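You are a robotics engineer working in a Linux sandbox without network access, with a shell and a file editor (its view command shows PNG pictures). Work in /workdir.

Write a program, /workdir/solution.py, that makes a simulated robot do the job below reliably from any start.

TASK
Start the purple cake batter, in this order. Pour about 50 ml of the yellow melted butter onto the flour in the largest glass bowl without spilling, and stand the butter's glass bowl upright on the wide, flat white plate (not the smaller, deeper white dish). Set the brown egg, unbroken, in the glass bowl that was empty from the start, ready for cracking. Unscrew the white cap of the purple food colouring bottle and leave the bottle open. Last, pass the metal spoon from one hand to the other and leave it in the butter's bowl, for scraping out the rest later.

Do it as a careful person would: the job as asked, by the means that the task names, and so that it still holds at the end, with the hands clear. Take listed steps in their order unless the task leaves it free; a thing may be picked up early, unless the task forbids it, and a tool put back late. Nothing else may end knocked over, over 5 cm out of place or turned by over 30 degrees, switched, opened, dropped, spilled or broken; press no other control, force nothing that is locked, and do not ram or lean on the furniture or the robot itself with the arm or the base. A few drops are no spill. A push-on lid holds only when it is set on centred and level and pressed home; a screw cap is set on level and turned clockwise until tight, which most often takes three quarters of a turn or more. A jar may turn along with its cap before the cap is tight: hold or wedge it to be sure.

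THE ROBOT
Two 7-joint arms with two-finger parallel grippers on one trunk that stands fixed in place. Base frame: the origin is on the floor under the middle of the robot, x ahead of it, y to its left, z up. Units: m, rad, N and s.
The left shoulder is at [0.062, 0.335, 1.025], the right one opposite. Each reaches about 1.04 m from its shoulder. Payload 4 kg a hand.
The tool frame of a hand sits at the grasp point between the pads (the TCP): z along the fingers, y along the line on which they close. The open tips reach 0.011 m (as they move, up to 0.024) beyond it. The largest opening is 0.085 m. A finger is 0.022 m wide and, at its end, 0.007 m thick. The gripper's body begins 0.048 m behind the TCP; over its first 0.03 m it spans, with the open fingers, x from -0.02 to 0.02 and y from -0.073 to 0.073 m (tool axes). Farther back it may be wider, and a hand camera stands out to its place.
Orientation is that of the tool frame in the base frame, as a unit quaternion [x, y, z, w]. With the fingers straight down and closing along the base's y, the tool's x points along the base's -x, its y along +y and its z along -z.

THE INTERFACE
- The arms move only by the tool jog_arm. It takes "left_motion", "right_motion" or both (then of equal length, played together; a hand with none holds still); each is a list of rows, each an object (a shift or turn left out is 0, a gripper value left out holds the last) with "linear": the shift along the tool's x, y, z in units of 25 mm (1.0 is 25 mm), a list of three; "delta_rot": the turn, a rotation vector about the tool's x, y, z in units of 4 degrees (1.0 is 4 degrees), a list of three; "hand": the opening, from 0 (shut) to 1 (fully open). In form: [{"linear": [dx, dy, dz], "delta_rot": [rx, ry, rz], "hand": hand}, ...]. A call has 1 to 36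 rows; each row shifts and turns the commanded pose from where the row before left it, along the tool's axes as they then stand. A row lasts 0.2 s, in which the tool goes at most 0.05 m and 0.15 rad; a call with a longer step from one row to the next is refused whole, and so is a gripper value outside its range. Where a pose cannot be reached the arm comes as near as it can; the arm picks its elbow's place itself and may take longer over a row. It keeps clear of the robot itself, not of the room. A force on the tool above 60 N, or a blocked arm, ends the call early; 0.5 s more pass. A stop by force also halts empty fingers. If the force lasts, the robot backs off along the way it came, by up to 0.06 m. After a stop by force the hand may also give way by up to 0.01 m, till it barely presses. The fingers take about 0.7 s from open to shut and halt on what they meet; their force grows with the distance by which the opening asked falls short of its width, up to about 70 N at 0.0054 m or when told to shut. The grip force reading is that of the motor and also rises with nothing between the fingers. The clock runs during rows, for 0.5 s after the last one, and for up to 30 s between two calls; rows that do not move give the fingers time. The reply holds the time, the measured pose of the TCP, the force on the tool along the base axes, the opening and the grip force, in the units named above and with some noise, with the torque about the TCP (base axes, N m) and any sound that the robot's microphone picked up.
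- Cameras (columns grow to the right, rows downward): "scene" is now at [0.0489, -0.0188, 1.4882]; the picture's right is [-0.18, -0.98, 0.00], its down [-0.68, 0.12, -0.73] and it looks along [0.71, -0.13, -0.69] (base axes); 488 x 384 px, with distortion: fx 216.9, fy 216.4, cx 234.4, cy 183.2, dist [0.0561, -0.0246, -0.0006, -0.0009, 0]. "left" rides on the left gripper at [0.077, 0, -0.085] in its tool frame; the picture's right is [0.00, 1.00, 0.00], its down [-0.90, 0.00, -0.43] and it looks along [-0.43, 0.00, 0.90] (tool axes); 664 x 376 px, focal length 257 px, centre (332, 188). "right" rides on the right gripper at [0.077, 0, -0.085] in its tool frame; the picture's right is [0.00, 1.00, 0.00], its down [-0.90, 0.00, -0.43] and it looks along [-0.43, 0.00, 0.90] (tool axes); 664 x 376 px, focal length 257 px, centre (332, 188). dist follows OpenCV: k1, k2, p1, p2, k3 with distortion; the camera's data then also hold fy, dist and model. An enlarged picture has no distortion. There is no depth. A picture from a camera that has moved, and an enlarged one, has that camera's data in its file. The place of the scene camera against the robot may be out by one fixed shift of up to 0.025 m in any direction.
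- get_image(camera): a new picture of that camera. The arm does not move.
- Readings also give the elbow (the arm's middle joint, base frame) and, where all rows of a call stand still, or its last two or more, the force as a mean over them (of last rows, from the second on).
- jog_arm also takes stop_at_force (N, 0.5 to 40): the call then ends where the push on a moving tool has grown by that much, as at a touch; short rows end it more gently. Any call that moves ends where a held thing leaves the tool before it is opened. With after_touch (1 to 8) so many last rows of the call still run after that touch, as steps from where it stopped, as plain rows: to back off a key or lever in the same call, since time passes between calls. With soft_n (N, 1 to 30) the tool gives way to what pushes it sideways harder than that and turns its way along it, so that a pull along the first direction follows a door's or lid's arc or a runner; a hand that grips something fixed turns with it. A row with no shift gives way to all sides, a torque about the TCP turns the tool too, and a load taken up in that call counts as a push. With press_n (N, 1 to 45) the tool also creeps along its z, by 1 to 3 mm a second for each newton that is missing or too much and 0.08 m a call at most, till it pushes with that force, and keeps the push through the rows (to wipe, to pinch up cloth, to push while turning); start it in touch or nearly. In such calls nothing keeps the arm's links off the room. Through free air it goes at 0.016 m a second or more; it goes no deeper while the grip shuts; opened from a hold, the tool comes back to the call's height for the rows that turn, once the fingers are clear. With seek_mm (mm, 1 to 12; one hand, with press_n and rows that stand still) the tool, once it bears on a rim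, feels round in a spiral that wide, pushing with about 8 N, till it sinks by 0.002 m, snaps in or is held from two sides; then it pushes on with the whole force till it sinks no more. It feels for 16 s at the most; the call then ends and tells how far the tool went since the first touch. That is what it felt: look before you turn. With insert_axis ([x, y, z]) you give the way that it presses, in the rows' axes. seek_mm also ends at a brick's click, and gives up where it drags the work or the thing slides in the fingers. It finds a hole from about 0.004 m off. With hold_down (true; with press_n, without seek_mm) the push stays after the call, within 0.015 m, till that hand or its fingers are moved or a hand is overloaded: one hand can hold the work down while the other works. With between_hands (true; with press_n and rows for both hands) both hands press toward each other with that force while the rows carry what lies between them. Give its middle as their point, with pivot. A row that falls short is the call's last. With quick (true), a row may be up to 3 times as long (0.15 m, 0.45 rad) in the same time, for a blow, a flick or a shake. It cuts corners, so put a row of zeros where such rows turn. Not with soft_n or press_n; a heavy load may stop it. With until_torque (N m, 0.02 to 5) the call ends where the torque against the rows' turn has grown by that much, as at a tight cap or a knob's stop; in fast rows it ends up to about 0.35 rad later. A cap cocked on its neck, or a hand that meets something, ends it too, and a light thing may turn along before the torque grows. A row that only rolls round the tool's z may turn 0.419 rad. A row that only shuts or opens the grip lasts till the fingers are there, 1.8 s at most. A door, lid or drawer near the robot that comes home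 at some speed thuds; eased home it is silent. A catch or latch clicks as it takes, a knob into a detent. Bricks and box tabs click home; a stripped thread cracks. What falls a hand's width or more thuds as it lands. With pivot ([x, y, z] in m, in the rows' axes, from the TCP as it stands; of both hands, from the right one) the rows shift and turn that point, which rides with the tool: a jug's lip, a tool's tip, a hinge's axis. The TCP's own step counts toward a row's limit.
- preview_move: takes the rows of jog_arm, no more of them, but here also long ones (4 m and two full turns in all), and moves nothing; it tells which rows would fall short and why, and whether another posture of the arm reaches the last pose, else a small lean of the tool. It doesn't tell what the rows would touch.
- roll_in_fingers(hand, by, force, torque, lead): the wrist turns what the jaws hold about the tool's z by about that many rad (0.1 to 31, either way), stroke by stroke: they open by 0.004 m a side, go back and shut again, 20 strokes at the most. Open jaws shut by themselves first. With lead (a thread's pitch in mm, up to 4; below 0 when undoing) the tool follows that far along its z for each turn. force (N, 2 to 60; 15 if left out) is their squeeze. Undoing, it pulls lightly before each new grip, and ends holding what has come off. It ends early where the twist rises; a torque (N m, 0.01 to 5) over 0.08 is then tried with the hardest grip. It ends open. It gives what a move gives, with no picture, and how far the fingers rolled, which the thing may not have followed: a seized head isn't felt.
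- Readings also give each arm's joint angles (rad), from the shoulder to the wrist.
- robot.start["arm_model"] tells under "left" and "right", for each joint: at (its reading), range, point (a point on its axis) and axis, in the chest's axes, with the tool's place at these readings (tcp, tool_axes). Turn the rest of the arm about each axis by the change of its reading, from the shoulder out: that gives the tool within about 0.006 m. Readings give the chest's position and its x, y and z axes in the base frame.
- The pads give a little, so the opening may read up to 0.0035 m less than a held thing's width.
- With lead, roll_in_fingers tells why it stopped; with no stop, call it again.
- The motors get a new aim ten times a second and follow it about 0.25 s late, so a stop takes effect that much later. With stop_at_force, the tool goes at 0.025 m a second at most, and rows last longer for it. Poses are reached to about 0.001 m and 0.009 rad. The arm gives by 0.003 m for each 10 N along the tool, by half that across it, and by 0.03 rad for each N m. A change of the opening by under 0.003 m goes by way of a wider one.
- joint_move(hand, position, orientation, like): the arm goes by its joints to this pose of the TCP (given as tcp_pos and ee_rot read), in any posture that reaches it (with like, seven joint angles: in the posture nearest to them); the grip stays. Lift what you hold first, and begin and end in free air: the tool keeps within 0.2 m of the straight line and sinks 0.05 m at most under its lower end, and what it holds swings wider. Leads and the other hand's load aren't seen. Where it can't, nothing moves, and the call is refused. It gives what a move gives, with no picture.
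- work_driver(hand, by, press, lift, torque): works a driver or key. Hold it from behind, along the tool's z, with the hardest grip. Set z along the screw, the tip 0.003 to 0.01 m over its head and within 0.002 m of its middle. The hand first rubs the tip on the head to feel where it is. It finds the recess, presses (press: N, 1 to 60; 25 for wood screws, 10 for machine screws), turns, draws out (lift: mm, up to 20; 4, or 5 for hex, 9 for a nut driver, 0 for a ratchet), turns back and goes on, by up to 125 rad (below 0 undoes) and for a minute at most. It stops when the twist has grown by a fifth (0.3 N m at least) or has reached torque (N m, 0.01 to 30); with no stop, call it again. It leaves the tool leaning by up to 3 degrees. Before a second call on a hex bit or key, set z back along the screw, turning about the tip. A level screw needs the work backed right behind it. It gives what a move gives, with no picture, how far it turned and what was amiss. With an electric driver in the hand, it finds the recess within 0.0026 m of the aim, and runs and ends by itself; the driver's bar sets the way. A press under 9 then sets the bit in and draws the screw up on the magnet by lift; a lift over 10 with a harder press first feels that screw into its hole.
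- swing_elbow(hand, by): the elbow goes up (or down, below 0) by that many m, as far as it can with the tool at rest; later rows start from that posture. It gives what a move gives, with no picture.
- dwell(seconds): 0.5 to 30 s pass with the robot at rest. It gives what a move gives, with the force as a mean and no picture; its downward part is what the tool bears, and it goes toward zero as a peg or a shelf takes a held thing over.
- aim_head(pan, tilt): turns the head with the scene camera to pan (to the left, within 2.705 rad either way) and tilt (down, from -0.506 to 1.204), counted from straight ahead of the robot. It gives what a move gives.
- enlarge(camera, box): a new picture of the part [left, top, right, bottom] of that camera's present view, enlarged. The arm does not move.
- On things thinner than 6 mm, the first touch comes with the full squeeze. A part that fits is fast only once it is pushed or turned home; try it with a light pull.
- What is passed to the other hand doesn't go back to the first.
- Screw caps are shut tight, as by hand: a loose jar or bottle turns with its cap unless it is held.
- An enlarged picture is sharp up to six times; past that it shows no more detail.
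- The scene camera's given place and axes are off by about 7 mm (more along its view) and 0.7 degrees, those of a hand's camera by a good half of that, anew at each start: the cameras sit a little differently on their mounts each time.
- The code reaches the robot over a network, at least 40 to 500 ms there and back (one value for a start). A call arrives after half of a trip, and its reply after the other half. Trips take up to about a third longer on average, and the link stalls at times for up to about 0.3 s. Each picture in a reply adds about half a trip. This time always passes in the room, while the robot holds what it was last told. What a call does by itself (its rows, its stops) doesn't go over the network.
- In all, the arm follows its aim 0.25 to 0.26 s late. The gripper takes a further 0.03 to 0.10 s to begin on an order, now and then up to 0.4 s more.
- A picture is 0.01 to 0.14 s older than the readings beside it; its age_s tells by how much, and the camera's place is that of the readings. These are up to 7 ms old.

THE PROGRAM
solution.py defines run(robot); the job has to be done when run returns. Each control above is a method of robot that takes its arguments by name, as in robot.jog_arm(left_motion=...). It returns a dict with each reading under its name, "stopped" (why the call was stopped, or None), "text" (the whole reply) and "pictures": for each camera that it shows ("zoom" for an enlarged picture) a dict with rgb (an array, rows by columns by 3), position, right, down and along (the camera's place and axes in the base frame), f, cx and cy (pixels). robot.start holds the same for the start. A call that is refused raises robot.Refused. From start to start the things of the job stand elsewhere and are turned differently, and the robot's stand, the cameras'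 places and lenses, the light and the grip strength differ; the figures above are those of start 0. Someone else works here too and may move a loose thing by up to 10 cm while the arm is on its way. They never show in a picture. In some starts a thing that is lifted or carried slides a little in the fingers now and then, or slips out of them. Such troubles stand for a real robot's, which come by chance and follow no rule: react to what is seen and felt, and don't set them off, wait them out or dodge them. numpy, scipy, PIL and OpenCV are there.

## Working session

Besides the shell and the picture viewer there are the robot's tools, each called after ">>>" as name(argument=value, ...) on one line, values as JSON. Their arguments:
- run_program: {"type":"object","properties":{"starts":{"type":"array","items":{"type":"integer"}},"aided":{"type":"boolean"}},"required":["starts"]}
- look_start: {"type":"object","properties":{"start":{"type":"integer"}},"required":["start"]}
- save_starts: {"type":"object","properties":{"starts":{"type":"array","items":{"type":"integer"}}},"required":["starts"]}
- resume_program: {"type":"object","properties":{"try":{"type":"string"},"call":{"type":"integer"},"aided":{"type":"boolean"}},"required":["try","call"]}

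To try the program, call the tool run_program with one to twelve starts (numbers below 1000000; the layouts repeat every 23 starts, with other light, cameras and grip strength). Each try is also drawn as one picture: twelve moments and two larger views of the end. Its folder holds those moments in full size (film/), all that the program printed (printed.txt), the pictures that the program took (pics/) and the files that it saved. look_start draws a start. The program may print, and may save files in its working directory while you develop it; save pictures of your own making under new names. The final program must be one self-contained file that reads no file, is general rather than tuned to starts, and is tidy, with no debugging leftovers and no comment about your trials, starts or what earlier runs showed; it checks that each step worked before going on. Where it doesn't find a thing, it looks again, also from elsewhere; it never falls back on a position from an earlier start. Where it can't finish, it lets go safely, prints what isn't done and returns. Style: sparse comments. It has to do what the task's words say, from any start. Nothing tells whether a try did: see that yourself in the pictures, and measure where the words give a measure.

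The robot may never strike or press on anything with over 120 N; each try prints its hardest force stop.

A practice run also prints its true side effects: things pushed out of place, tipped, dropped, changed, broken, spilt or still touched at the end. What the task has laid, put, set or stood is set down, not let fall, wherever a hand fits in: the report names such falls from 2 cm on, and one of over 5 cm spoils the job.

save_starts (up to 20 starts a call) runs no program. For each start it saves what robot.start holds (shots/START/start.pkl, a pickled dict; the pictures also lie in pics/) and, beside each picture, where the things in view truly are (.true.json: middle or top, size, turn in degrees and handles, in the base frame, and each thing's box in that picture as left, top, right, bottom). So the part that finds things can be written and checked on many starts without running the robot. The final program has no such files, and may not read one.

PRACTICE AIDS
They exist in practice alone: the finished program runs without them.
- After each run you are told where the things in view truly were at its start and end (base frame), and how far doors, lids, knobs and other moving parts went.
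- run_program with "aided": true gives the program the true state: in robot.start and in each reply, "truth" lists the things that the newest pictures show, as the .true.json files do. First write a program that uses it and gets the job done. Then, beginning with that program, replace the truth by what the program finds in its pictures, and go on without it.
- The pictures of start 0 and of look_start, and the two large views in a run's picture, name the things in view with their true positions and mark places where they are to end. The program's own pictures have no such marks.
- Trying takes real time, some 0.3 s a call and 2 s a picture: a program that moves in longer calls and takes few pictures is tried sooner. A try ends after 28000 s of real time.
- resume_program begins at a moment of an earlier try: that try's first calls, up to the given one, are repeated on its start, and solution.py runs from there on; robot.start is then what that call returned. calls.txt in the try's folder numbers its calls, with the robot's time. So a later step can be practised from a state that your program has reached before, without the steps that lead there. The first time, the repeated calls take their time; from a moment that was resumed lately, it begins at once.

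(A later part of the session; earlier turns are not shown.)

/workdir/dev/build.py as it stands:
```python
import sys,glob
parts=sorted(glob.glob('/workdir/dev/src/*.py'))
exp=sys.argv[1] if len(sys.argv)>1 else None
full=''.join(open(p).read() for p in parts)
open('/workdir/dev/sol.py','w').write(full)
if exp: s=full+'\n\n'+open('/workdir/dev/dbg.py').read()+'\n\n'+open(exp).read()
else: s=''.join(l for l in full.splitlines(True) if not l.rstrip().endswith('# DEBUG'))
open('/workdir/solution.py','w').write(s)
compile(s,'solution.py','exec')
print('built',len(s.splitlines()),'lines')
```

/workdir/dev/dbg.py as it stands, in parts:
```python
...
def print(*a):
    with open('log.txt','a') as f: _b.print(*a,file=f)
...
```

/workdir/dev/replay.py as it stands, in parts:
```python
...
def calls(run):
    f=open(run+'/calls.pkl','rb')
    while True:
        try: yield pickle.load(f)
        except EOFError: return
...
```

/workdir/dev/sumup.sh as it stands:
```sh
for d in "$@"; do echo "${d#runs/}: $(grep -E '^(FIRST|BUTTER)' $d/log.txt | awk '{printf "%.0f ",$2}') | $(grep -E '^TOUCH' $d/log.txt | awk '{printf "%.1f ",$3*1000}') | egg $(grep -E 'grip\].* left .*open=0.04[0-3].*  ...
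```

>>> run_program(starts=[12,13,14,15,16,17,18,19,20,21,22])

```text
start 12: the program ran to its end; ended at 350 s after 169 calls; force stops 0; side effects: none; picture: runs/017_start12/film.png
truly, at the start (base frame, m): glass butter bowl middle [0.747, -0.361, 0.878], turned 51.0 degrees; large glass mixing bowl middle [0.779, -0.102, 0.895], turned -66.0 degrees; side plate middle [0.504, -0.388, 0.86], turned -116.0 degrees; egg middle [0.472, 0.241, 0.878], turned 71.0 degrees; spare glass bowl middle [0.653, 0.185, 0.88], turned -137.0 degrees; food colouring bottle middle [0.541, -0.041, 0.898], turned -48.0 degrees; spoon middle [0.437, 0.123, 0.859], turned 141.0 degrees; bottle cap middle [0.541, -0.041, 0.941], turned -48.0 degrees
truly, at the end (base frame, m): glass butter bowl middle [0.506, -0.389, 0.885], turned 52.0 degrees; large glass mixing bowl middle [0.779, -0.102, 0.895], turned -66.0 degrees; side plate middle [0.504, -0.388, 0.86], turned -116.0 degrees; egg middle [0.655, 0.155, 0.877], turned 31.0 degrees; spare glass bowl middle [0.653, 0.184, 0.88], turned -136.0 degrees; food colouring bottle middle [0.541, -0.041, 0.898], turned -46.0 degrees; spoon middle [0.48, -0.431, 0.907], turned 62.0 degrees
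truly, parts that move: kitchen scale tare button slides from 0 (shut) to 2 (open) mm: -0 at the start, -0 to -0 on the way, -0 at the end; fast button slides from 0 (shut) to 3 (open) mm: -0 at the start, -0 to -0 on the way, -0 at the end; slow button slides from 0 (shut) to 3 (open) mm: -0 at the start, -0 to -0 on the way, -0 at the end; kitchen timer dial turns from 0 (shut) to 355 (open) degrees: 0 at the start, 0 to 0 on the way, 0 at the end
Poured about 52 ml of butter.
All done.

start 13: the program ran to its end; ended at 354 s after 195 calls; force stops 0; side effects: none; picture: runs/017_start13/film.png
truly, at the start (base frame, m): glass butter bowl middle [0.793, -0.258, 0.878], turned -97.0 degrees; large glass mixing bowl middle [0.826, -0.041, 0.895], turned -7.0 degrees; side plate middle [0.52, -0.369, 0.86], turned -171.0 degrees; egg middle [0.43, 0.336, 0.878], turned 32.0 degrees; spare glass bowl middle [0.67, 0.386, 0.88], turned 76.0 degrees; food colouring bottle middle [0.601, 0.035, 0.898], turned 58.0 degrees; spoon middle [0.44, 0.001, 0.859], turned 159.0 degrees; bottle cap middle [0.601, 0.035, 0.941], turned 58.0 degrees
truly, at the end (base frame, m): glass butter bowl middle [0.52, -0.369, 0.885], turned -98.0 degrees; large glass mixing bowl middle [0.826, -0.041, 0.895], turned -7.0 degrees; side plate middle [0.52, -0.369, 0.86], turned -171.0 degrees; egg middle [0.657, 0.357, 0.878], turned 17.0 degrees; spare glass bowl middle [0.67, 0.385, 0.88], turned 76.0 degrees; food colouring bottle middle [0.6, 0.035, 0.898], turned 57.0 degrees; spoon middle [0.495, -0.412, 0.907], turned 63.0 degrees
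truly, parts that move: kitchen scale tare button slides from 0 (shut) to 2 (open) mm: -0 at the start, -0 to -0 on the way, -0 at the end; kitchen timer dial turns from 0 (shut) to 355 (open) degrees: 0 at the start, 0 to 0 on the way, 0 at the end; fast button slides from 0 (shut) to 3 (open) mm: -0 at the start, -0 to -0 on the way, -0 at the end; slow button slides from 0 (shut) to 3 (open) mm: -0 at the start, -0 to -0 on the way, -0 at the end
Poured about 48 ml of butter.
Trying to open the bottle: the left hand did not arrive: it fell short
All done.

start 14: the program ran to its end; ended at 372 s after 184 calls; force stops 0; side effects: none; picture: runs/017_start14/film.png
truly, at the start (base frame, m): glass butter bowl middle [0.751, -0.334, 0.878], turned 14.0 degrees; large glass mixing bowl middle [0.842, -0.073, 0.895], turned 177.0 degrees; side plate middle [0.461, -0.438, 0.86], turned -111.0 degrees; egg middle [0.426, -0.024, 0.878], turned 72.0 degrees; spare glass bowl middle [0.625, 0.301, 0.88], turned 6.0 degrees; food colouring bottle middle [0.653, -0.151, 0.898], turned -20.0 degrees; spoon middle [0.545, 0.055, 0.859], turned 119.0 degrees; bottle cap middle [0.653, -0.151, 0.941], turned -20.0 degrees
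truly, at the end (base frame, m): glass butter bowl middle [0.461, -0.44, 0.885], turned 18.0 degrees; large glass mixing bowl middle [0.842, -0.073, 0.895], turned 177.0 degrees; side plate middle [0.461, -0.438, 0.86], turned -111.0 degrees; egg middle [0.638, 0.273, 0.877], turned 32.0 degrees; spare glass bowl middle [0.625, 0.301, 0.88], turned 6.0 degrees; food colouring bottle middle [0.652, -0.152, 0.898], turned -20.0 degrees; spoon middle [0.425, -0.474, 0.907], turned 47.0 degrees
truly, parts that move: kitchen scale tare button slides from 0 (shut) to 2 (open) mm: -0 at the start, -0 to -0 on the way, -0 at the end; fast button slides from 0 (shut) to 3 (open) mm: -0 at the start, -0 to -0 on the way, -0 at the end; slow button slides from 0 (shut) to 3 (open) mm: -0 at the start, -0 to -0 on the way, -0 at the end; kitchen timer dial turns from 0 (shut) to 355 (open) degrees: 0 at the start, 0 to 0 on the way, 0 at the end
Poured about 48 ml of butter.
Trying to pass the spoon: the spoon slipped out
All done.

start 15: the program ran to its end; ended at 488 s after 207 calls; force stops 0; side effects: none; picture: runs/017_start15/film.png
truly, at the start (base frame, m): glass butter bowl middle [0.799, -0.203, 0.878], turned -76.0 degrees; large glass mixing bowl middle [0.85, 0.001, 0.895], turned -90.0 degrees; side plate middle [0.525, -0.419, 0.86], turned -34.0 degrees; egg middle [0.632, -0.006, 0.878], turned -79.0 degrees; spare glass bowl middle [0.695, 0.186, 0.88], turned 0.0 degrees; food colouring bottle middle [0.576, 0.114, 0.898], turned -113.0 degrees; spoon middle [0.541, -0.055, 0.859], turned -96.0 degrees; bottle cap middle [0.576, 0.114, 0.941], turned -113.0 degrees
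truly, at the end (base frame, m): glass butter bowl middle [0.525, -0.421, 0.885], turned -100.0 degrees; large glass mixing bowl middle [0.85, 0.001, 0.895], turned -90.0 degrees; side plate middle [0.525, -0.419, 0.86], turned -34.0 degrees; egg middle [0.698, 0.155, 0.877], turned -100.0 degrees; spare glass bowl middle [0.695, 0.185, 0.88], turned 0.0 degrees; food colouring bottle middle [0.574, 0.114, 0.898], turned -113.0 degrees; spoon middle [0.541, -0.055, 0.859], turned -96.0 degrees
truly, parts that move: kitchen scale tare button slides from 0 (shut) to 2 (open) mm: -0 at the start, -0 to -0 on the way, -0 at the end; kitchen timer dial turns from 0 (shut) to 355 (open) degrees: 0 at the start, 0 to 0 on the way, 0 at the end
Poured about 52 ml of butter.
Trying to open the bottle: the left hand did not arrive: it fell short
Trying to open the bottle: the fingers met the cap
Trying to open the bottle: the left hand did not arrive: it fell short
Trying to open the bottle: the left hand did not arrive: it fell short
Not done: open the bottle; pass the spoon; leave the spoon in the butter's bowl

start 16: the program ran to its end; ended at 349 s after 168 calls; force stops 0; side effects: none; picture: runs/017_start16/film.png
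truly, at the start (base frame, m): glass butter bowl middle [0.787, -0.237, 0.878], turned -16.0 degrees; large glass mixing bowl middle [0.822, 0.028, 0.895], turned 84.0 degrees; side plate middle [0.52, -0.291, 0.86], turned 130.0 degrees; egg middle [0.368, 0.087, 0.878], turned 174.0 degrees; spare glass bowl middle [0.682, 0.385, 0.88], turned -39.0 degrees; food colouring bottle middle [0.593, -0.081, 0.898], turned -108.0 degrees; spoon middle [0.452, 0.242, 0.859], turned 12.0 degrees; bottle cap middle [0.593, -0.081, 0.941], turned -108.0 degrees
truly, at the end (base frame, m): glass butter bowl middle [0.521, -0.292, 0.885], turned -12.0 degrees; large glass mixing bowl middle [0.822, 0.028, 0.895], turned 84.0 degrees; side plate middle [0.52, -0.291, 0.86], turned 130.0 degrees; egg middle [0.71, 0.398, 0.877], turned 145.0 degrees; spare glass bowl middle [0.683, 0.385, 0.88], turned -39.0 degrees; food colouring bottle middle [0.593, -0.081, 0.898], turned -108.0 degrees; spoon middle [0.493, -0.334, 0.907], turned 62.0 degrees
truly, parts that move: kitchen scale tare button slides from 0 (shut) to 2 (open) mm: -0 at the start, -0 to -0 on the way, -0 at the end; fast button slides from 0 (shut) to 3 (open) mm: -0 at the start, -0 to -0 on the way, -0 at the end; slow button slides from 0 (shut) to 3 (open) mm: -0 at the start, -0 to -0 on the way, -0 at the end; kitchen timer dial turns from 0 (shut) to 355 (open) degrees: 0 at the start, 0 to 0 on the way, 0 at the end
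Poured about 54 ml of butter.
All done.

start 17: the program ran to its end; ended at 334 s after 183 calls; force stops 0; side effects: none; picture: runs/017_start17/film.png
truly, at the start (base frame, m): glass butter bowl middle [0.801, -0.311, 0.878], turned -107.0 degrees; large glass mixing bowl middle [0.87, 0.006, 0.895], turned -158.0 degrees; side plate middle [0.528, -0.201, 0.86], turned 75.0 degrees; egg middle [0.451, 0.343, 0.878], turned -156.0 degrees; spare glass bowl middle [0.715, 0.43, 0.88], turned -71.0 degrees; food colouring bottle middle [0.694, -0.046, 0.898], turned 84.0 degrees; spoon middle [0.457, 0.073, 0.859], turned 124.0 degrees
truly, at the end (base frame, m): glass butter bowl middle [0.529, -0.201, 0.885], turned 176.0 degrees; large glass mixing bowl middle [0.87, 0.006, 0.895], turned -158.0 degrees; side plate middle [0.528, -0.201, 0.86], turned 75.0 degrees; egg middle [0.686, 0.418, 0.878], turned -145.0 degrees; spare glass bowl middle [0.715, 0.43, 0.88], turned -71.0 degrees; food colouring bottle middle [0.642, -0.104, 0.898], turned 84.0 degrees; spoon middle [0.505, -0.244, 0.907], turned 62.0 degrees
truly, parts that move: kitchen scale tare button slides from 0 (shut) to 2 (open) mm: -0 at the start, -0 to -0 on the way, -0 at the end; fast button slides from 0 (shut) to 3 (open) mm: -0 at the start, -0 to -0 on the way, -0 at the end; slow button slides from 0 (shut) to 3 (open) mm: -0 at the start, -0 to -0 on the way, -0 at the end; kitchen timer dial turns from 0 (shut) to 355 (open) degrees: 0 at the start, 0 to 0 on the way, 0 at the end
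Poured about 50 ml of butter.
Trying to open the bottle: the right hand finds no way
Trying to open the bottle: the right hand finds no way
All done.

start 18: the program ran to its end; ended at 349 s after 169 calls; force stops 0; side effects: none; picture: runs/017_start18/film.png
truly, at the start (base frame, m): glass butter bowl middle [0.698, -0.314, 0.878], turned 86.0 degrees; large glass mixing bowl middle [0.813, -0.074, 0.895], turned 141.0 degrees; side plate middle [0.437, -0.411, 0.86], turned -169.0 degrees; egg middle [0.588, 0.32, 0.878], turned -139.0 degrees; spare glass bowl middle [0.757, 0.362, 0.88], turned 100.0 degrees; food colouring bottle middle [0.458, -0.23, 0.898], turned 130.0 degrees; spoon middle [0.56, 0.066, 0.859], turned 99.0 degrees; bottle cap middle [0.458, -0.23, 0.941], turned 130.0 degrees
truly, at the end (base frame, m): glass butter bowl middle [0.439, -0.411, 0.885], turned 106.0 degrees; large glass mixing bowl middle [0.813, -0.074, 0.895], turned 141.0 degrees; side plate middle [0.437, -0.411, 0.86], turned -169.0 degrees; egg middle [0.768, 0.391, 0.878], turned -170.0 degrees; spare glass bowl middle [0.757, 0.362, 0.88], turned 101.0 degrees; food colouring bottle middle [0.457, -0.231, 0.898], turned 127.0 degrees; spoon middle [0.413, -0.454, 0.907], turned 63.0 degrees
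truly, parts that move: kitchen scale tare button slides from 0 (shut) to 2 (open) mm: -0 at the start, -0 to -0 on the way, -0 at the end; fast button slides from 0 (shut) to 3 (open) mm: -0 at the start, -0 to -0 on the way, -0 at the end; slow button slides from 0 (shut) to 3 (open) mm: -0 at the start, -0 to -0 on the way, -0 at the end; kitchen timer dial turns from 0 (shut) to 355 (open) degrees: 0 at the start, 0 to 0 on the way, 0 at the end
Poured about 48 ml of butter.
All done.

start 19: the program ran to its end; ended at 127 s after 68 calls; force stops 0; side effects: butter bowl is still touched; picture: runs/017_start19/film.png
truly, at the start (base frame, m): glass butter bowl middle [0.845, -0.31, 0.878], turned -173.0 degrees; large glass mixing bowl middle [0.67, -0.013, 0.895], turned 87.0 degrees; side plate middle [0.497, -0.334, 0.86], turned -12.0 degrees; egg middle [0.456, 0.417, 0.878], turned 79.0 degrees; spare glass bowl middle [0.652, 0.366, 0.88], turned 76.0 degrees; food colouring bottle middle [0.713, -0.341, 0.898], turned 59.0 degrees; spoon middle [0.464, 0.072, 0.859], turned -128.0 degrees; bottle cap middle [0.713, -0.341, 0.941], turned 59.0 degrees
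truly, at the end (base frame, m): glass butter bowl middle [0.715, 0.035, 0.993], turned -117.0 degrees; large glass mixing bowl middle [0.67, -0.013, 0.895], turned 87.0 degrees; side plate middle [0.497, -0.334, 0.86], turned -12.0 degrees; egg middle [0.456, 0.417, 0.878], turned 79.0 degrees; spare glass bowl middle [0.652, 0.366, 0.88], turned 76.0 degrees; food colouring bottle middle [0.713, -0.341, 0.898], turned 59.0 degrees; spoon middle [0.464, 0.072, 0.859], turned -128.0 degrees; glass sugar bowl middle [0.886, 0.153, 0.872], turned -90.0 degrees; kitchen timer dial middle [1.075, -0.035, 0.898], turned to 0.0 degrees (shut 0.0, open 355.0); kitchen timer middle [1.075, -0.035, 0.867], turned -100.0 degrees; glass berry bowl middle [1.085, -0.185, 0.872], turned -90.0 degrees; egg dish middle [1.115, 0.13, 0.867], turned -90.0 degrees
truly, parts that move: kitchen scale tare button slides from 0 (shut) to 2 (open) mm: -0 at the start, -0 to -0 on the way, -0 at the end; kitchen timer dial turns from 0 (shut) to 355 (open) degrees: 0 at the start, 0 to 0 on the way, 0 at the end; fast button slides from 0 (shut) to 3 (open) mm: -0 at the start, -0 to -0 on the way, -0 at the end; slow button slides from 0 (shut) to 3 (open) mm: -0 at the start, -0 to -0 on the way, -0 at the end
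Trying to pour the butter: the right hand finds no way
Trying to pour the butter: the right hand did not arrive: it fell short
Trying to pour the butter: the right hand did not arrive: it fell short
Trying to pour the butter: the right hand did not arrive: it fell short
The right hand could not be cleared: the right hand finds no way
Not done: pour the butter; stand its bowl on the plate; set the egg in the empty bowl; open the bottle; pass the spoon; leave the spoon in the butter's bowl

start 20: the program ran to its end; ended at 153 s after 76 calls; force stops 0; side effects: butter bowl is still touched; picture: runs/017_start20/film.png
truly, at the start (base frame, m): glass butter bowl middle [0.781, -0.302, 0.878], turned -75.0 degrees; large glass mixing bowl middle [0.723, -0.031, 0.895], turned 12.0 degrees; side plate middle [0.542, -0.301, 0.86], turned 179.0 degrees; egg middle [0.458, 0.317, 0.878], turned 17.0 degrees; spare glass bowl middle [0.672, 0.359, 0.88], turned 1.0 degrees; food colouring bottle middle [0.539, 0.053, 0.898], turned -166.0 degrees; spoon middle [0.401, -0.073, 0.859], turned -55.0 degrees; bottle cap middle [0.539, 0.053, 0.941], turned -166.0 degrees
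truly, at the end (base frame, m): glass butter bowl middle [0.771, 0.013, 0.995], turned -36.0 degrees; large glass mixing bowl middle [0.723, -0.031, 0.895], turned 12.0 degrees; side plate middle [0.542, -0.301, 0.86], turned 179.0 degrees; egg middle [0.458, 0.317, 0.878], turned 17.0 degrees; spare glass bowl middle [0.672, 0.359, 0.88], turned 1.0 degrees; food colouring bottle middle [0.539, 0.053, 0.898], turned -166.0 degrees; spoon middle [0.401, -0.073, 0.859], turned -55.0 degrees; glass sugar bowl middle [0.836, 0.153, 0.872], turned -90.0 degrees; kitchen timer dial middle [1.025, -0.035, 0.898], turned to 0.0 degrees (shut 0.0, open 355.0); kitchen timer middle [1.025, -0.035, 0.867], turned -100.0 degrees; bottle cap middle [0.539, 0.053, 0.941], turned -166.0 degrees; glass berry bowl middle [1.035, -0.185, 0.872], turned -90.0 degrees; egg dish middle [1.065, 0.13, 0.867], turned -90.0 degrees; bottle cap middle [1.165, -0.045, 0.941], turned -98.0 degrees; bottle cap middle [1.171, -0.109, 0.941], turned -89.0 degrees; food colouring bottle middle [1.165, -0.045, 0.898], turned -98.0 degrees
truly, parts that move: kitchen scale tare button slides from 0 (shut) to 2 (open) mm: -0 at the start, -0 to -0 on the way, -0 at the end; kitchen timer dial turns from 0 (shut) to 355 (open) degrees: 0 at the start, 0 to 0 on the way, 0 at the end; fast button slides from 0 (shut) to 3 (open) mm: -0 at the start, -0 to -0 on the way, -0 at the end; slow button slides from 0 (shut) to 3 (open) mm: -0 at the start, -0 to -0 on the way, -0 at the end
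Trying to pour the butter: the right hand did not arrive: stopped in row 6 (right hand): the held thing left the tool; the commanded pose is now the measured one
Trying to pour the butter: the right hand finds no way
Trying to pour the butter: the right hand did not arrive: it fell short
Trying to pour the butter: the right hand did not arrive: it fell short
The right hand could not be cleared: the right hand finds no way
Not done: pour the butter; stand its bowl on the plate; set the egg in the empty bowl; open the bottle; pass the spoon; leave the spoon in the butter's bowl

start 21: the program ran to its end; ended at 306 s after 169 calls; force stops 0; side effects: none; picture: runs/017_start21/film.png
truly, at the start (base frame, m): glass butter bowl middle [0.703, -0.231, 0.878], turned 127.0 degrees; large glass mixing bowl middle [0.75, 0.001, 0.895], turned -90.0 degrees; side plate middle [0.442, -0.434, 0.86], turned -12.0 degrees; egg middle [0.381, 0.366, 0.878], turned 115.0 degrees; spare glass bowl middle [0.642, 0.326, 0.88], turned -92.0 degrees; food colouring bottle middle [0.448, -0.1, 0.898], turned 158.0 degrees; spoon middle [0.331, 0.069, 0.859], turned -97.0 degrees; bottle cap middle [0.448, -0.1, 0.941], turned 158.0 degrees
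truly, at the end (base frame, m): glass butter bowl middle [0.444, -0.435, 0.885], turned 144.0 degrees; large glass mixing bowl middle [0.75, 0.001, 0.895], turned -90.0 degrees; side plate middle [0.442, -0.434, 0.86], turned -12.0 degrees; egg middle [0.668, 0.34, 0.877], turned 123.0 degrees; spare glass bowl middle [0.642, 0.326, 0.88], turned -92.0 degrees; food colouring bottle middle [0.446, -0.1, 0.898], turned 155.0 degrees; spoon middle [0.418, -0.478, 0.907], turned 61.0 degrees; fast button middle [0.731, -0.696, 0.9], slid to -0.0 (shut 0.0, open 0.003); kitchen scale middle [0.705, 0.66, 0.859], turned -90.0 degrees; slow button middle [0.757, -0.695, 0.9], slid to -0.0 (shut 0.0, open 0.003)
truly, parts that move: kitchen scale tare button slides from 0 (shut) to 2 (open) mm: -0 at the start, -0 to -0 on the way, -0 at the end; fast button slides from 0 (shut) to 3 (open) mm: -0 at the start, -0 to -0 on the way, -0 at the end; slow button slides from 0 (shut) to 3 (open) mm: -0 at the start, -0 to -0 on the way, -0 at the end; kitchen timer dial turns from 0 (shut) to 355 (open) degrees: 0 at the start, 0 to 0 on the way, 0 at the end
Poured about 49 ml of butter.
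All done.

start 22: the program ran to its end; ended at 325 s after 170 calls; force stops 0; side effects: none; picture: runs/017_start22/film.png
truly, at the start (base frame, m): glass butter bowl middle [0.742, -0.392, 0.878], turned 121.0 degrees; large glass mixing bowl middle [0.738, -0.071, 0.895], turned -6.0 degrees; side plate middle [0.48, -0.462, 0.86], turned 90.0 degrees; egg middle [0.384, 0.227, 0.878], turned -132.0 degrees; spare glass bowl middle [0.664, 0.179, 0.88], turned 76.0 degrees; food colouring bottle middle [0.433, -0.08, 0.898], turned -84.0 degrees; spoon middle [0.52, 0.069, 0.859], turned -100.0 degrees; bottle cap middle [0.433, -0.08, 0.941], turned -84.0 degrees
truly, at the end (base frame, m): glass butter bowl middle [0.482, -0.464, 0.885], turned 126.0 degrees; large glass mixing bowl middle [0.738, -0.071, 0.895], turned -6.0 degrees; side plate middle [0.48, -0.462, 0.86], turned 90.0 degrees; egg middle [0.635, 0.191, 0.878], turned -101.0 degrees; spare glass bowl middle [0.664, 0.179, 0.88], turned 76.0 degrees; food colouring bottle middle [0.429, -0.081, 0.898], turned -85.0 degrees; spoon middle [0.445, -0.497, 0.907], turned 46.0 degrees
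truly, parts that move: kitchen scale tare button slides from 0 (shut) to 2 (open) mm: -0 at the start, -0 to -0 on the way, -0 at the end; fast button slides from 0 (shut) to 3 (open) mm: -0 at the start, -0 to -0 on the way, -0 at the end; slow button slides from 0 (shut) to 3 (open) mm: -0 at the start, -0 to -0 on the way, -0 at the end; kitchen timer dial turns from 0 (shut) to 355 (open) degrees: 0 at the start, 0 to 0 on the way, 0 at the end
Poured about 49 ml of butter.
All done.
```

```bash
cd /workdir; sed -n 30,80p runs/017_start19/calls.txt | tr '\n' ';'; echo; sed -n 30,80p runs/017_start20/calls.txt | tr '\n' ';'; ls runs/017_start19/pics/*.png | tail -22 | xargs -n1 basename | tr '\n' ' '; ls runs/017_start20/pics/*.png | tail -26 | xargs -n1 basename| tr '\n' ' '
```

```text
30 84.1 s get_image;31 85.9 s jog_arm;32 86.0 s get_image;33 87.8 s jog_arm;34 91.0 s jog_arm;35 91.0 s get_image;36 92.8 s jog_arm;37 92.9 s get_image;38 95.2 s jog_arm;39 95.2 s get_image;40 96.9 s dwell;41 97.0 s get_image;42 97.1 s enlarge;43 97.3 s enlarge;44 103.3 s jog_arm;45 103.4 s get_image;46 103.6 s enlarge;47 108.2 s jog_arm;48 112.7 s dwell;49 115.3 s jog_arm;50 116.6 s dwell;51 117.3 s jog_arm;52 117.4 s get_image;53 117.6 s get_image;54 119.4 s jog_arm;55 120.1 s jog_arm;56 120.2 s get_image;57 120.4 s get_image;58 121.5 s jog_arm;59 122.4 s jog_arm;60 123.2 s jog_arm;61 123.3 s get_image;62 123.5 s get_image;63 124.6 s jog_arm;64 125.5 s jog_arm;65 126.3 s jog_arm;66 126.4 s get_image;67 127.3 s jog_arm;68 127.4 s get_image;
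30 88.1 s jog_arm;31 88.3 s get_image;32 90.5 s jog_arm;33 93.8 s jog_arm;34 94.0 s get_image;35 95.9 s jog_arm;36 96.2 s get_image;37 98.9 s jog_arm;38 99.8 s jog_arm;39 101.2 s jog_arm;40 103.0 s jog_arm;41 104.2 s jog_arm;42 104.4 s enlarge;43 106.0 s jog_arm;44 106.2 s get_image;45 108.4 s jog_arm;46 108.6 s get_image;47 109.8 s jog_arm;48 113.1 s jog_arm;49 113.5 s get_image;50 115.6 s jog_arm;51 115.8 s get_image;52 118.1 s jog_arm;53 118.3 s get_image;54 120.2 s dwell;55 120.4 s get_image;56 120.7 s enlarge;57 121.1 s enlarge;58 127.7 s jog_arm;59 127.9 s get_image;60 128.4 s enlarge;61 133.8 s jog_arm;62 138.5 s dwell;63 141.6 s jog_arm;64 143.0 s dwell;65 143.9 s jog_arm;66 144.1 s get_image;67 144.5 s get_image;68 146.8 s jog_arm;69 147.7 s jog_arm;70 147.9 s get_image;71 148.3 s get_image;72 150.3 s jog_arm;73 151.2 s jog_arm;74 151.4 s get_image;75 152.5 s jog_arm;76 152.7 s get_image;031_zoom.png 032_zoom.png 033_zoom.png 036_zoom.png 038_right.png 041_right.png 045_right.png 047_right.png 049_right.png 052_right.png 053_zoom.png 054_zoom.png 057_right.png 058_zoom.png 065_right.png 066_right.png 070_right.png 071_right.png 075_right.png 076_right.png 081_right.png 083_right.png 029_right.png 032_zoom.png 033_zoom.png 034_zoom.png 037_zoom.png 039_right.png 042_right.png 046_right.png 048_right.png 056_zoom.png 058_right.png 060_right.png 064_right.png 066_right.png 069_right.png 071_right.png 072_zoom.png 073_zoom.png 076_right.png 077_zoom.png 084_right.png 085_right.png 089_right.png 090_right.png 093_right.png 095_right.png 
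```

View /workdir/runs/017_start19/film.png

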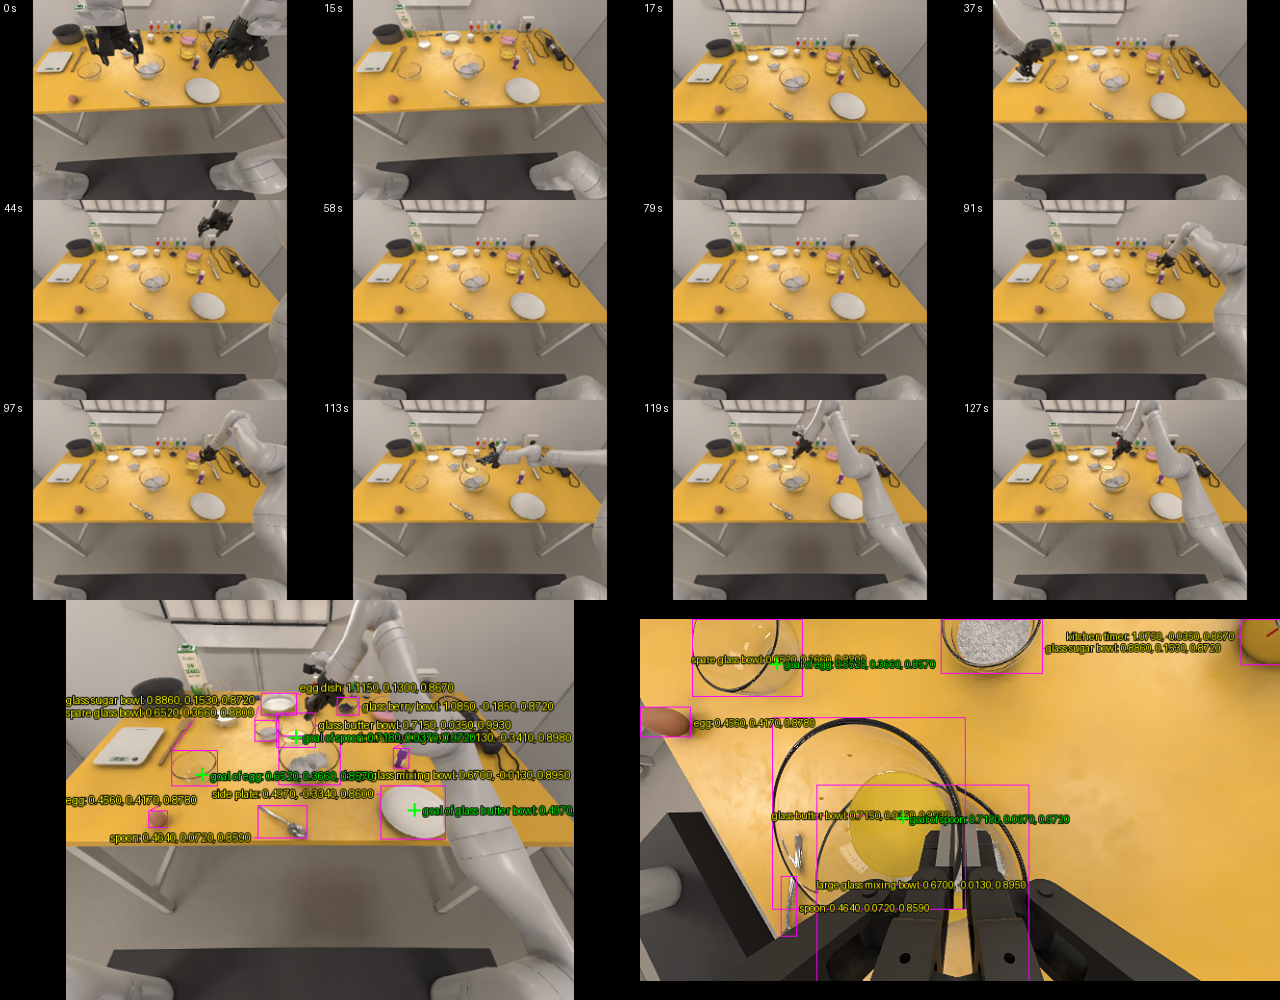

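View /workdir/runs/017_start20/film.png

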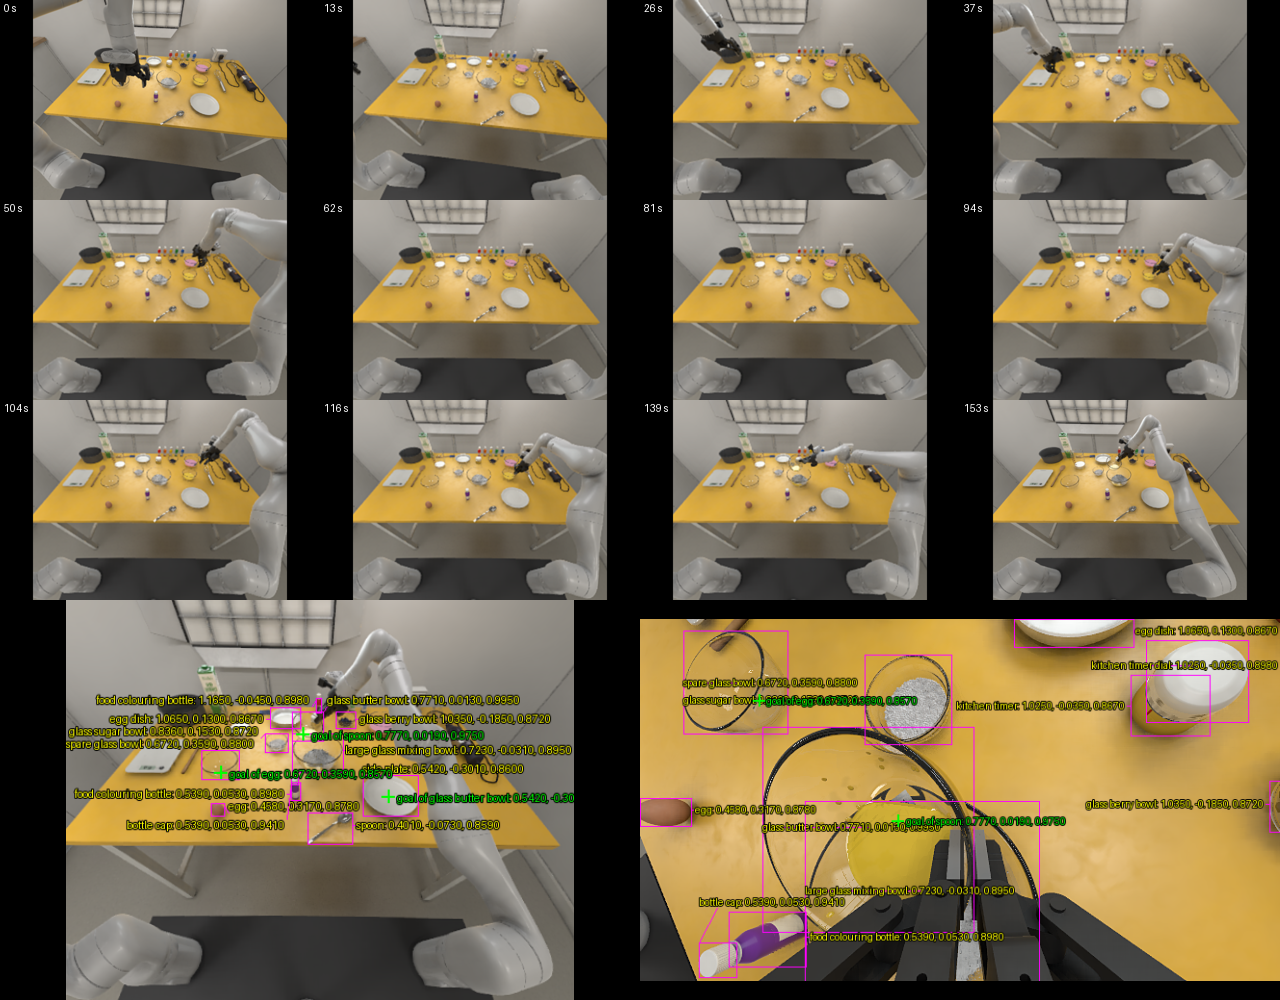

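```bash
cd /workdir/dev; cp ../solution.py final_v1.py; python3 build.py e0.py
```

```text
built 1878 lines
```

>>> save_starts(starts=[12,13,14,15,16,17,18,19,20,21,22])

```text
shots/12: start.pkl, pics/000_scene.true.json, pics/000_right.true.json, pics/000_left.true.json
shots/13: start.pkl, pics/000_scene.true.json, pics/000_right.true.json, pics/000_left.true.json
shots/14: start.pkl, pics/000_scene.true.json, pics/000_right.true.json, pics/000_left.true.json
shots/15: start.pkl, pics/000_scene.true.json, pics/000_right.true.json, pics/000_left.true.json
shots/16: start.pkl, pics/000_scene.true.json, pics/000_right.true.json, pics/000_left.true.json
shots/17: start.pkl, pics/000_scene.true.json, pics/000_right.true.json, pics/000_left.true.json
shots/18: start.pkl, pics/000_scene.true.json, pics/000_right.true.json, pics/000_left.true.json
shots/19: start.pkl, pics/000_scene.true.json, pics/000_right.true.json, pics/000_left.true.json
shots/20: start.pkl, pics/000_scene.true.json, pics/000_right.true.json, pics/000_left.true.json
shots/21: start.pkl, pics/000_scene.true.json, pics/000_right.true.json, pics/000_left.true.json
shots/22: start.pkl, pics/000_scene.true.json, pics/000_right.true.json, pics/000_left.true.json
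```

>>> run_program(starts=[13,15,17,19,20], aided=true)

```text
start 13: the program ran to its end; ended at 316 s after 176 calls; force stops 0; side effects: none; picture: runs/019_start13/film.png
truly, at the start (base frame, m): glass butter bowl middle [0.793, -0.258, 0.878], turned -97.0 degrees; large glass mixing bowl middle [0.826, -0.041, 0.895], turned -7.0 degrees; side plate middle [0.52, -0.369, 0.86], turned -171.0 degrees; egg middle [0.43, 0.336, 0.878], turned 32.0 degrees; spare glass bowl middle [0.67, 0.386, 0.88], turned 76.0 degrees; food colouring bottle middle [0.601, 0.035, 0.898], turned 58.0 degrees; spoon middle [0.44, 0.001, 0.859], turned 159.0 degrees; bottle cap middle [0.601, 0.035, 0.941], turned 58.0 degrees
truly, at the end (base frame, m): glass butter bowl middle [0.522, -0.37, 0.885], turned -81.0 degrees; large glass mixing bowl middle [0.826, -0.041, 0.895], turned -7.0 degrees; side plate middle [0.52, -0.369, 0.86], turned -171.0 degrees; egg middle [0.7, 0.385, 0.877], turned 76.0 degrees; spare glass bowl middle [0.671, 0.386, 0.88], turned 76.0 degrees; food colouring bottle middle [0.602, 0.035, 0.898], turned 57.0 degrees; spoon middle [0.499, -0.414, 0.907], turned 62.0 degrees
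truly, parts that move: kitchen scale tare button slides from 0 (shut) to 2 (open) mm: -0 at the start, -0 to -0 on the way, -0 at the end; kitchen timer dial turns from 0 (shut) to 355 (open) degrees: 0 at the start, 0 to 0 on the way, 0 at the end; fast button slides from 0 (shut) to 3 (open) mm: -0 at the start, -0 to -0 on the way, -0 at the end; slow button slides from 0 (shut) to 3 (open) mm: -0 at the start, -0 to -0 on the way, -0 at the end

start 15: the program ran to its end; ended at 408 s after 175 calls; force stops 0; side effects: none; picture: runs/019_start15/film.png
truly, at the start (base frame, m): glass butter bowl middle [0.799, -0.203, 0.878], turned -76.0 degrees; large glass mixing bowl middle [0.85, 0.001, 0.895], turned -90.0 degrees; side plate middle [0.525, -0.419, 0.86], turned -34.0 degrees; egg middle [0.632, -0.006, 0.878], turned -79.0 degrees; spare glass bowl middle [0.695, 0.186, 0.88], turned 0.0 degrees; food colouring bottle middle [0.576, 0.114, 0.898], turned -113.0 degrees; spoon middle [0.541, -0.055, 0.859], turned -96.0 degrees; bottle cap middle [0.576, 0.114, 0.941], turned -113.0 degrees
truly, at the end (base frame, m): glass butter bowl middle [0.526, -0.419, 0.885], turned -78.0 degrees; large glass mixing bowl middle [0.85, 0.001, 0.895], turned -90.0 degrees; side plate middle [0.525, -0.419, 0.86], turned -34.0 degrees; egg middle [0.696, 0.155, 0.877], turned -91.0 degrees; spare glass bowl middle [0.695, 0.185, 0.88], turned 0.0 degrees; food colouring bottle middle [0.577, 0.115, 0.898], turned -113.0 degrees; spoon middle [0.5, -0.462, 0.907], turned 62.0 degrees
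truly, parts that move: kitchen scale tare button slides from 0 (shut) to 2 (open) mm: -0 at the start, -0 to -0 on the way, -0 at the end; kitchen timer dial turns from 0 (shut) to 355 (open) degrees: 0 at the start, 0 to 0 on the way, 0 at the end; fast button slides from 0 (shut) to 3 (open) mm: -0 at the start, -0 to -0 on the way, -0 at the end

start 17: the program ran to its end; ended at 355 s after 199 calls; force stops 0; side effects: none; picture: runs/019_start17/film.png
truly, at the start (base frame, m): glass butter bowl middle [0.801, -0.311, 0.878], turned -107.0 degrees; large glass mixing bowl middle [0.87, 0.006, 0.895], turned -158.0 degrees; side plate middle [0.528, -0.201, 0.86], turned 75.0 degrees; egg middle [0.451, 0.343, 0.878], turned -156.0 degrees; spare glass bowl middle [0.715, 0.43, 0.88], turned -71.0 degrees; food colouring bottle middle [0.694, -0.046, 0.898], turned 84.0 degrees; spoon middle [0.457, 0.073, 0.859], turned 124.0 degrees
truly, at the end (base frame, m): glass butter bowl middle [0.528, -0.201, 0.885], turned 175.0 degrees; large glass mixing bowl middle [0.87, 0.006, 0.895], turned -158.0 degrees; side plate middle [0.528, -0.201, 0.86], turned 75.0 degrees; egg middle [0.687, 0.443, 0.877], turned -136.0 degrees; spare glass bowl middle [0.715, 0.43, 0.88], turned -71.0 degrees; food colouring bottle middle [0.638, -0.102, 0.898], turned 88.0 degrees; spoon middle [0.503, -0.244, 0.907], turned 65.0 degrees
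truly, parts that move: kitchen scale tare button slides from 0 (shut) to 2 (open) mm: -0 at the start, -0 to -0 on the way, -0 at the end; fast button slides from 0 (shut) to 3 (open) mm: -0 at the start, -0 to -0 on the way, -0 at the end; slow button slides from 0 (shut) to 3 (open) mm: -0 at the start, -0 to -0 on the way, -0 at the end; kitchen timer dial turns from 0 (shut) to 355 (open) degrees: 0 at the start, 0 to 0 on the way, 0 at the end

start 19: the program ran to its end; ended at 117 s after 66 calls; force stops 0; side effects: butter bowl is still touched; picture: runs/019_start19/film.png
truly, at the start (base frame, m): glass butter bowl middle [0.845, -0.31, 0.878], turned -173.0 degrees; large glass mixing bowl middle [0.67, -0.013, 0.895], turned 87.0 degrees; side plate middle [0.497, -0.334, 0.86], turned -12.0 degrees; egg middle [0.456, 0.417, 0.878], turned 79.0 degrees; spare glass bowl middle [0.652, 0.366, 0.88], turned 76.0 degrees; food colouring bottle middle [0.713, -0.341, 0.898], turned 59.0 degrees; spoon middle [0.464, 0.072, 0.859], turned -128.0 degrees; bottle cap middle [0.713, -0.341, 0.941], turned 59.0 degrees
truly, at the end (base frame, m): glass butter bowl middle [0.721, 0.038, 0.995], turned -120.0 degrees; large glass mixing bowl middle [0.67, -0.013, 0.895], turned 87.0 degrees; side plate middle [0.497, -0.334, 0.86], turned -12.0 degrees; egg middle [0.456, 0.417, 0.878], turned 79.0 degrees; spare glass bowl middle [0.652, 0.366, 0.88], turned 76.0 degrees; food colouring bottle middle [0.713, -0.341, 0.898], turned 59.0 degrees; spoon middle [0.464, 0.072, 0.859], turned -128.0 degrees; glass sugar bowl middle [0.886, 0.153, 0.872], turned -90.0 degrees; kitchen timer dial middle [1.075, -0.035, 0.898], turned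 to 0.0 degrees (shut 0.0, open 355.0); kitchen timer middle [1.075, -0.035, 0.867], turned -100.0 degrees; glass berry bowl middle [1.085, -0.185, 0.872], turned -90.0 degrees; egg dish middle [1.115, 0.13, 0.867], turned -90.0 degrees
truly, parts that move: kitchen scale tare button slides from 0 (shut) to 2 (open) mm: -0 at the start, -0 to -0 on the way, -0 at the end; kitchen timer dial turns from 0 (shut) to 355 (open) degrees: 0 at the start, 0 to 0 on the way, 0 at the end; fast button slides from 0 (shut) to 3 (open) mm: -0 at the start, -0 to -0 on the way, -0 at the end; slow button slides from 0 (shut) to 3 (open) mm: -0 at the start, -0 to -0 on the way, -0 at the end

start 20: the program ran to its end; ended at 331 s after 171 calls; force stops 0; side effects: none; picture: runs/019_start20/film.png
truly, at the start (base frame, m): glass butter bowl middle [0.781, -0.302, 0.878], turned -75.0 degrees; large glass mixing bowl middle [0.723, -0.031, 0.895], turned 12.0 degrees; side plate middle [0.542, -0.301, 0.86], turned 179.0 degrees; egg middle [0.458, 0.317, 0.878], turned 17.0 degrees; spare glass bowl middle [0.672, 0.359, 0.88], turned 1.0 degrees; food colouring bottle middle [0.539, 0.053, 0.898], turned -166.0 degrees; spoon middle [0.401, -0.073, 0.859], turned -55.0 degrees; bottle cap middle [0.539, 0.053, 0.941], turned -166.0 degrees
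truly, at the end (base frame, m): glass butter bowl middle [0.545, -0.306, 0.885], turned -76.0 degrees; large glass mixing bowl middle [0.723, -0.031, 0.895], turned 12.0 degrees; side plate middle [0.542, -0.301, 0.86], turned 179.0 degrees; egg middle [0.702, 0.351, 0.877], turned 60.0 degrees; spare glass bowl middle [0.673, 0.359, 0.88], turned 1.0 degrees; food colouring bottle middle [0.538, 0.053, 0.898], turned -167.0 degrees; spoon middle [0.517, -0.348, 0.907], turned 64.0 degrees
truly, parts that move: kitchen scale tare button slides from 0 (shut) to 2 (open) mm: -0 at the start, -0 to -0 on the way, -0 at the end; kitchen timer dial turns from 0 (shut) to 355 (open) degrees: 0 at the start, 0 to 0 on the way, 0 at the end; fast button slides from 0 (shut) to 3 (open) mm: -0 at the start, -0 to -0 on the way, -0 at the end; slow button slides from 0 (shut) to 3 (open) mm: -0 at the start, -0 to -0 on the way, -0 at the end
```

```bash
cd /workdir; bash dev/sumup.sh runs/019_* | cut -c1-700; cat > dev/t19.py <<'E'
import pickle,sys,numpy as np
def load(d):
    f=open(d+'/calls.pkl','rb'); L=[]
    while True:
        try: L.append(pickle.load(f))
        except EOFError: break
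    return L
if __name__=='__main__':
    L=load(sys.argv[1])
    for i in range(int(sys.argv[2])-1,min(int(sys.argv[3]),len(L))):
        n,a,s=L[i]
        if n not in('jog_arm','joint_move'): continue
        h=a.get('hand') or ('left' if 'left_motion' in a else 'right')
        odd=[l for l in s['text'].split('\n') if l and not l.startswith(('left joints','right joints','left_','right_','time_s','chest','head pan'))]
        print(i+1,n[:5],h[0],len(a.get(h+'_motion',[])),s[h+'_tcp_pos'],s[h+'_joint angles'],'el',s[h+'_elbow'],odd or '')
E
python3 dev/t19.py runs/019_start19 28 66; grep PLAN runs/019_start19/log.txt | tail -6
```

```text
019_start13: 75 77 26  | -0.9 0.5 -0.7 -1.6  | egg 10.6 | All done.; | unseen: butter/scene  | big:  
019_start15: 83 79 29  | -0.3 0.3 2.2 -1.5  | egg 10.3 | All done.; | unseen: plate/right butter/scene  | big:  
019_start17: 80 79 27  | 0.7 0.6 -0.4 -6.1  | egg 11.7 | Trying to open the bottle: the bottle slipped out;Trying to open the bottle: the right hand finds no way;Trying to open the bottle: the right hand finds no way;All done.; | unseen: plate/right butter/scene  | big:  
019_start19: 80 77  |  | egg | Trying to pour the butter: the right hand finds no way;   text 54 ['right hand out of reach, approached as far as the arm can: row 4 (row 4: joint 4 at its end (1 is;Trying to pour the butter: the right hand did not arrive: it fell short;   text 58 ['right hand out of reach, approached as far as the arm can: row 2 (row 2: joint 4 at its end (1 is;Trying to pour the butter: the right hand did not arrive: it fell short;   text 62 ['right hand out of reach, approached as far as the arm can: row 2 (row 2: joint 4 at its end (1 is;Trying to pour the butter: the right hand did not arrive: it fell short;The right hand could not be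 cleared: the right hand finds no way;
019_start20: 80 74 33  | -2.2 0.4 -0.8 -3.2  | egg 4.9 15.9 | All done.; | unseen: butter/scene  | big:  
29 jog_a r 14 [0.791, -0.3866, 1.0206] [-0.204, 0.906, -0.154, 0.59, -0.07, 1.353, -0.178] el [0.3807, -0.4013, 1.2842] 
31 jog_a r 5 [0.8099, -0.3751, 0.9643] [-0.188, 0.969, -0.152, 0.642, -0.075, 1.236, -0.176] el [0.3985, -0.4014, 1.2632] 
33 jog_a r 1 [0.81, -0.3752, 0.9645] [-0.188, 0.969, -0.152, 0.642, -0.075, 1.236, -0.176] el [0.3985, -0.4014, 1.2632] 
34 jog_a r 13 [0.8298, -0.3659, 0.9081] [-0.168, 1.061, -0.148, 0.625, -0.073, 1.161, -0.166] el [0.4215, -0.3951, 1.2316] 
36 jog_a r 1 [0.8295, -0.3663, 0.9087] [-0.168, 1.058, -0.147, 0.628, -0.072, 1.157, -0.166] el [0.4206, -0.3953, 1.2339] 
38 jog_a r 6 [0.8294, -0.3663, 0.9583] [-0.155, 1.052, -0.136, 0.476, -0.07, 1.316, -0.188] el [0.4211, -0.3928, 1.2308] 
44 jog_a r 23 [0.7535, -0.0164, 1.0271] [0.023, 0.922, -0.565, 0.794, -0.082, 1.045, 0.604] el [0.3941, -0.3292, 1.2817] 
47 jog_a r 19 [0.7374, -0.0321, 1.0224] [-0.456, 1.082, -1.148, 1.456, -0.225, 0.241, 1.215] el [0.3854, -0.4998, 1.2244] 
49 jog_a r 10 [0.7529, -0.017, 1.0257] [0.054, 0.935, -0.529, 0.733, -0.08, 1.114, 0.581] el [0.3965, -0.3194, 1.2749] 
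51 jog_a l 1 [0.4011, 0.681, 1.1496] [-1.155, 0.312, -0.422, 1.204, 0.031, 1.452, 0.469] el [0.1067, 0.4505, 1.4255] 
54 jog_a r 8 [0.7588, -0.0098, 1.027] [0.253, 1.183, -0.426, 0.037, -0.009, 1.642, 0.471] el [0.4407, -0.2372, 1.1874] ['right hand out of reach, approached as far as the arm can: row 4 (row 4: joint 4 at its end (1 is at the shoulder); short by 0.003 m and 0.035 rad)']
55 jog_a l 1 [0.4011, 0.681, 1.1495] [-1.155, 0.312, -0.422, 1.204, 0.031, 1.452, 0.469] el [0.1067, 0.4505, 1.4255] 
58 jog_a r 6 [0.7583, -0.0099, 1.0271] [0.255, 1.183, -0.417, 0.033, -0.017, 1.646, 0.471] el [0.4367, -0.2386, 1.1864] ['right hand out of reach, approached as far as the arm can: row 2 (row 2: joint 4 at its end (1 is at the shoulder); short by 0.003 m and 0.052 rad)']
59 jog_a l 1 [0.401, 0.681, 1.1496] [-1.155, 0.312, -0.422, 1.204, 0.031, 1.452, 0.469] el [0.1067, 0.4505, 1.4255] 
62 jog_a r 6 [0.7563, -0.0099, 1.0251] [0.262, 1.189, -0.41, 0.021, -0.01, 1.66, 0.457] el [0.4377, -0.236, 1.1825] ['right hand out of reach, approached as far as the arm can: row 2 (row 2: joint 4 at its end (1 is at the shoulder); short by 0.003 m and 0.052 rad)']
63 jog_a l 1 [0.4011, 0.681, 1.1496] [-1.155, 0.312, -0.422, 1.204, 0.031, 1.452, 0.469] el [0.1067, 0.4505, 1.4255] 
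65 jog_a l 1 [0.4011, 0.681, 1.1496] [-1.155, 0.312, -0.422, 1.204, 0.031, 1.452, 0.469] el [0.1067, 0.4505, 1.4255] 
PLAN right 4 4 0.0 1
PLAN right 1 1 0.0 1
PLAN right 18 14 0.15 1
PLAN right 21 7 0.39 3
PLAN right 6 6 inf None
PLAN right 8 8 inf None
```

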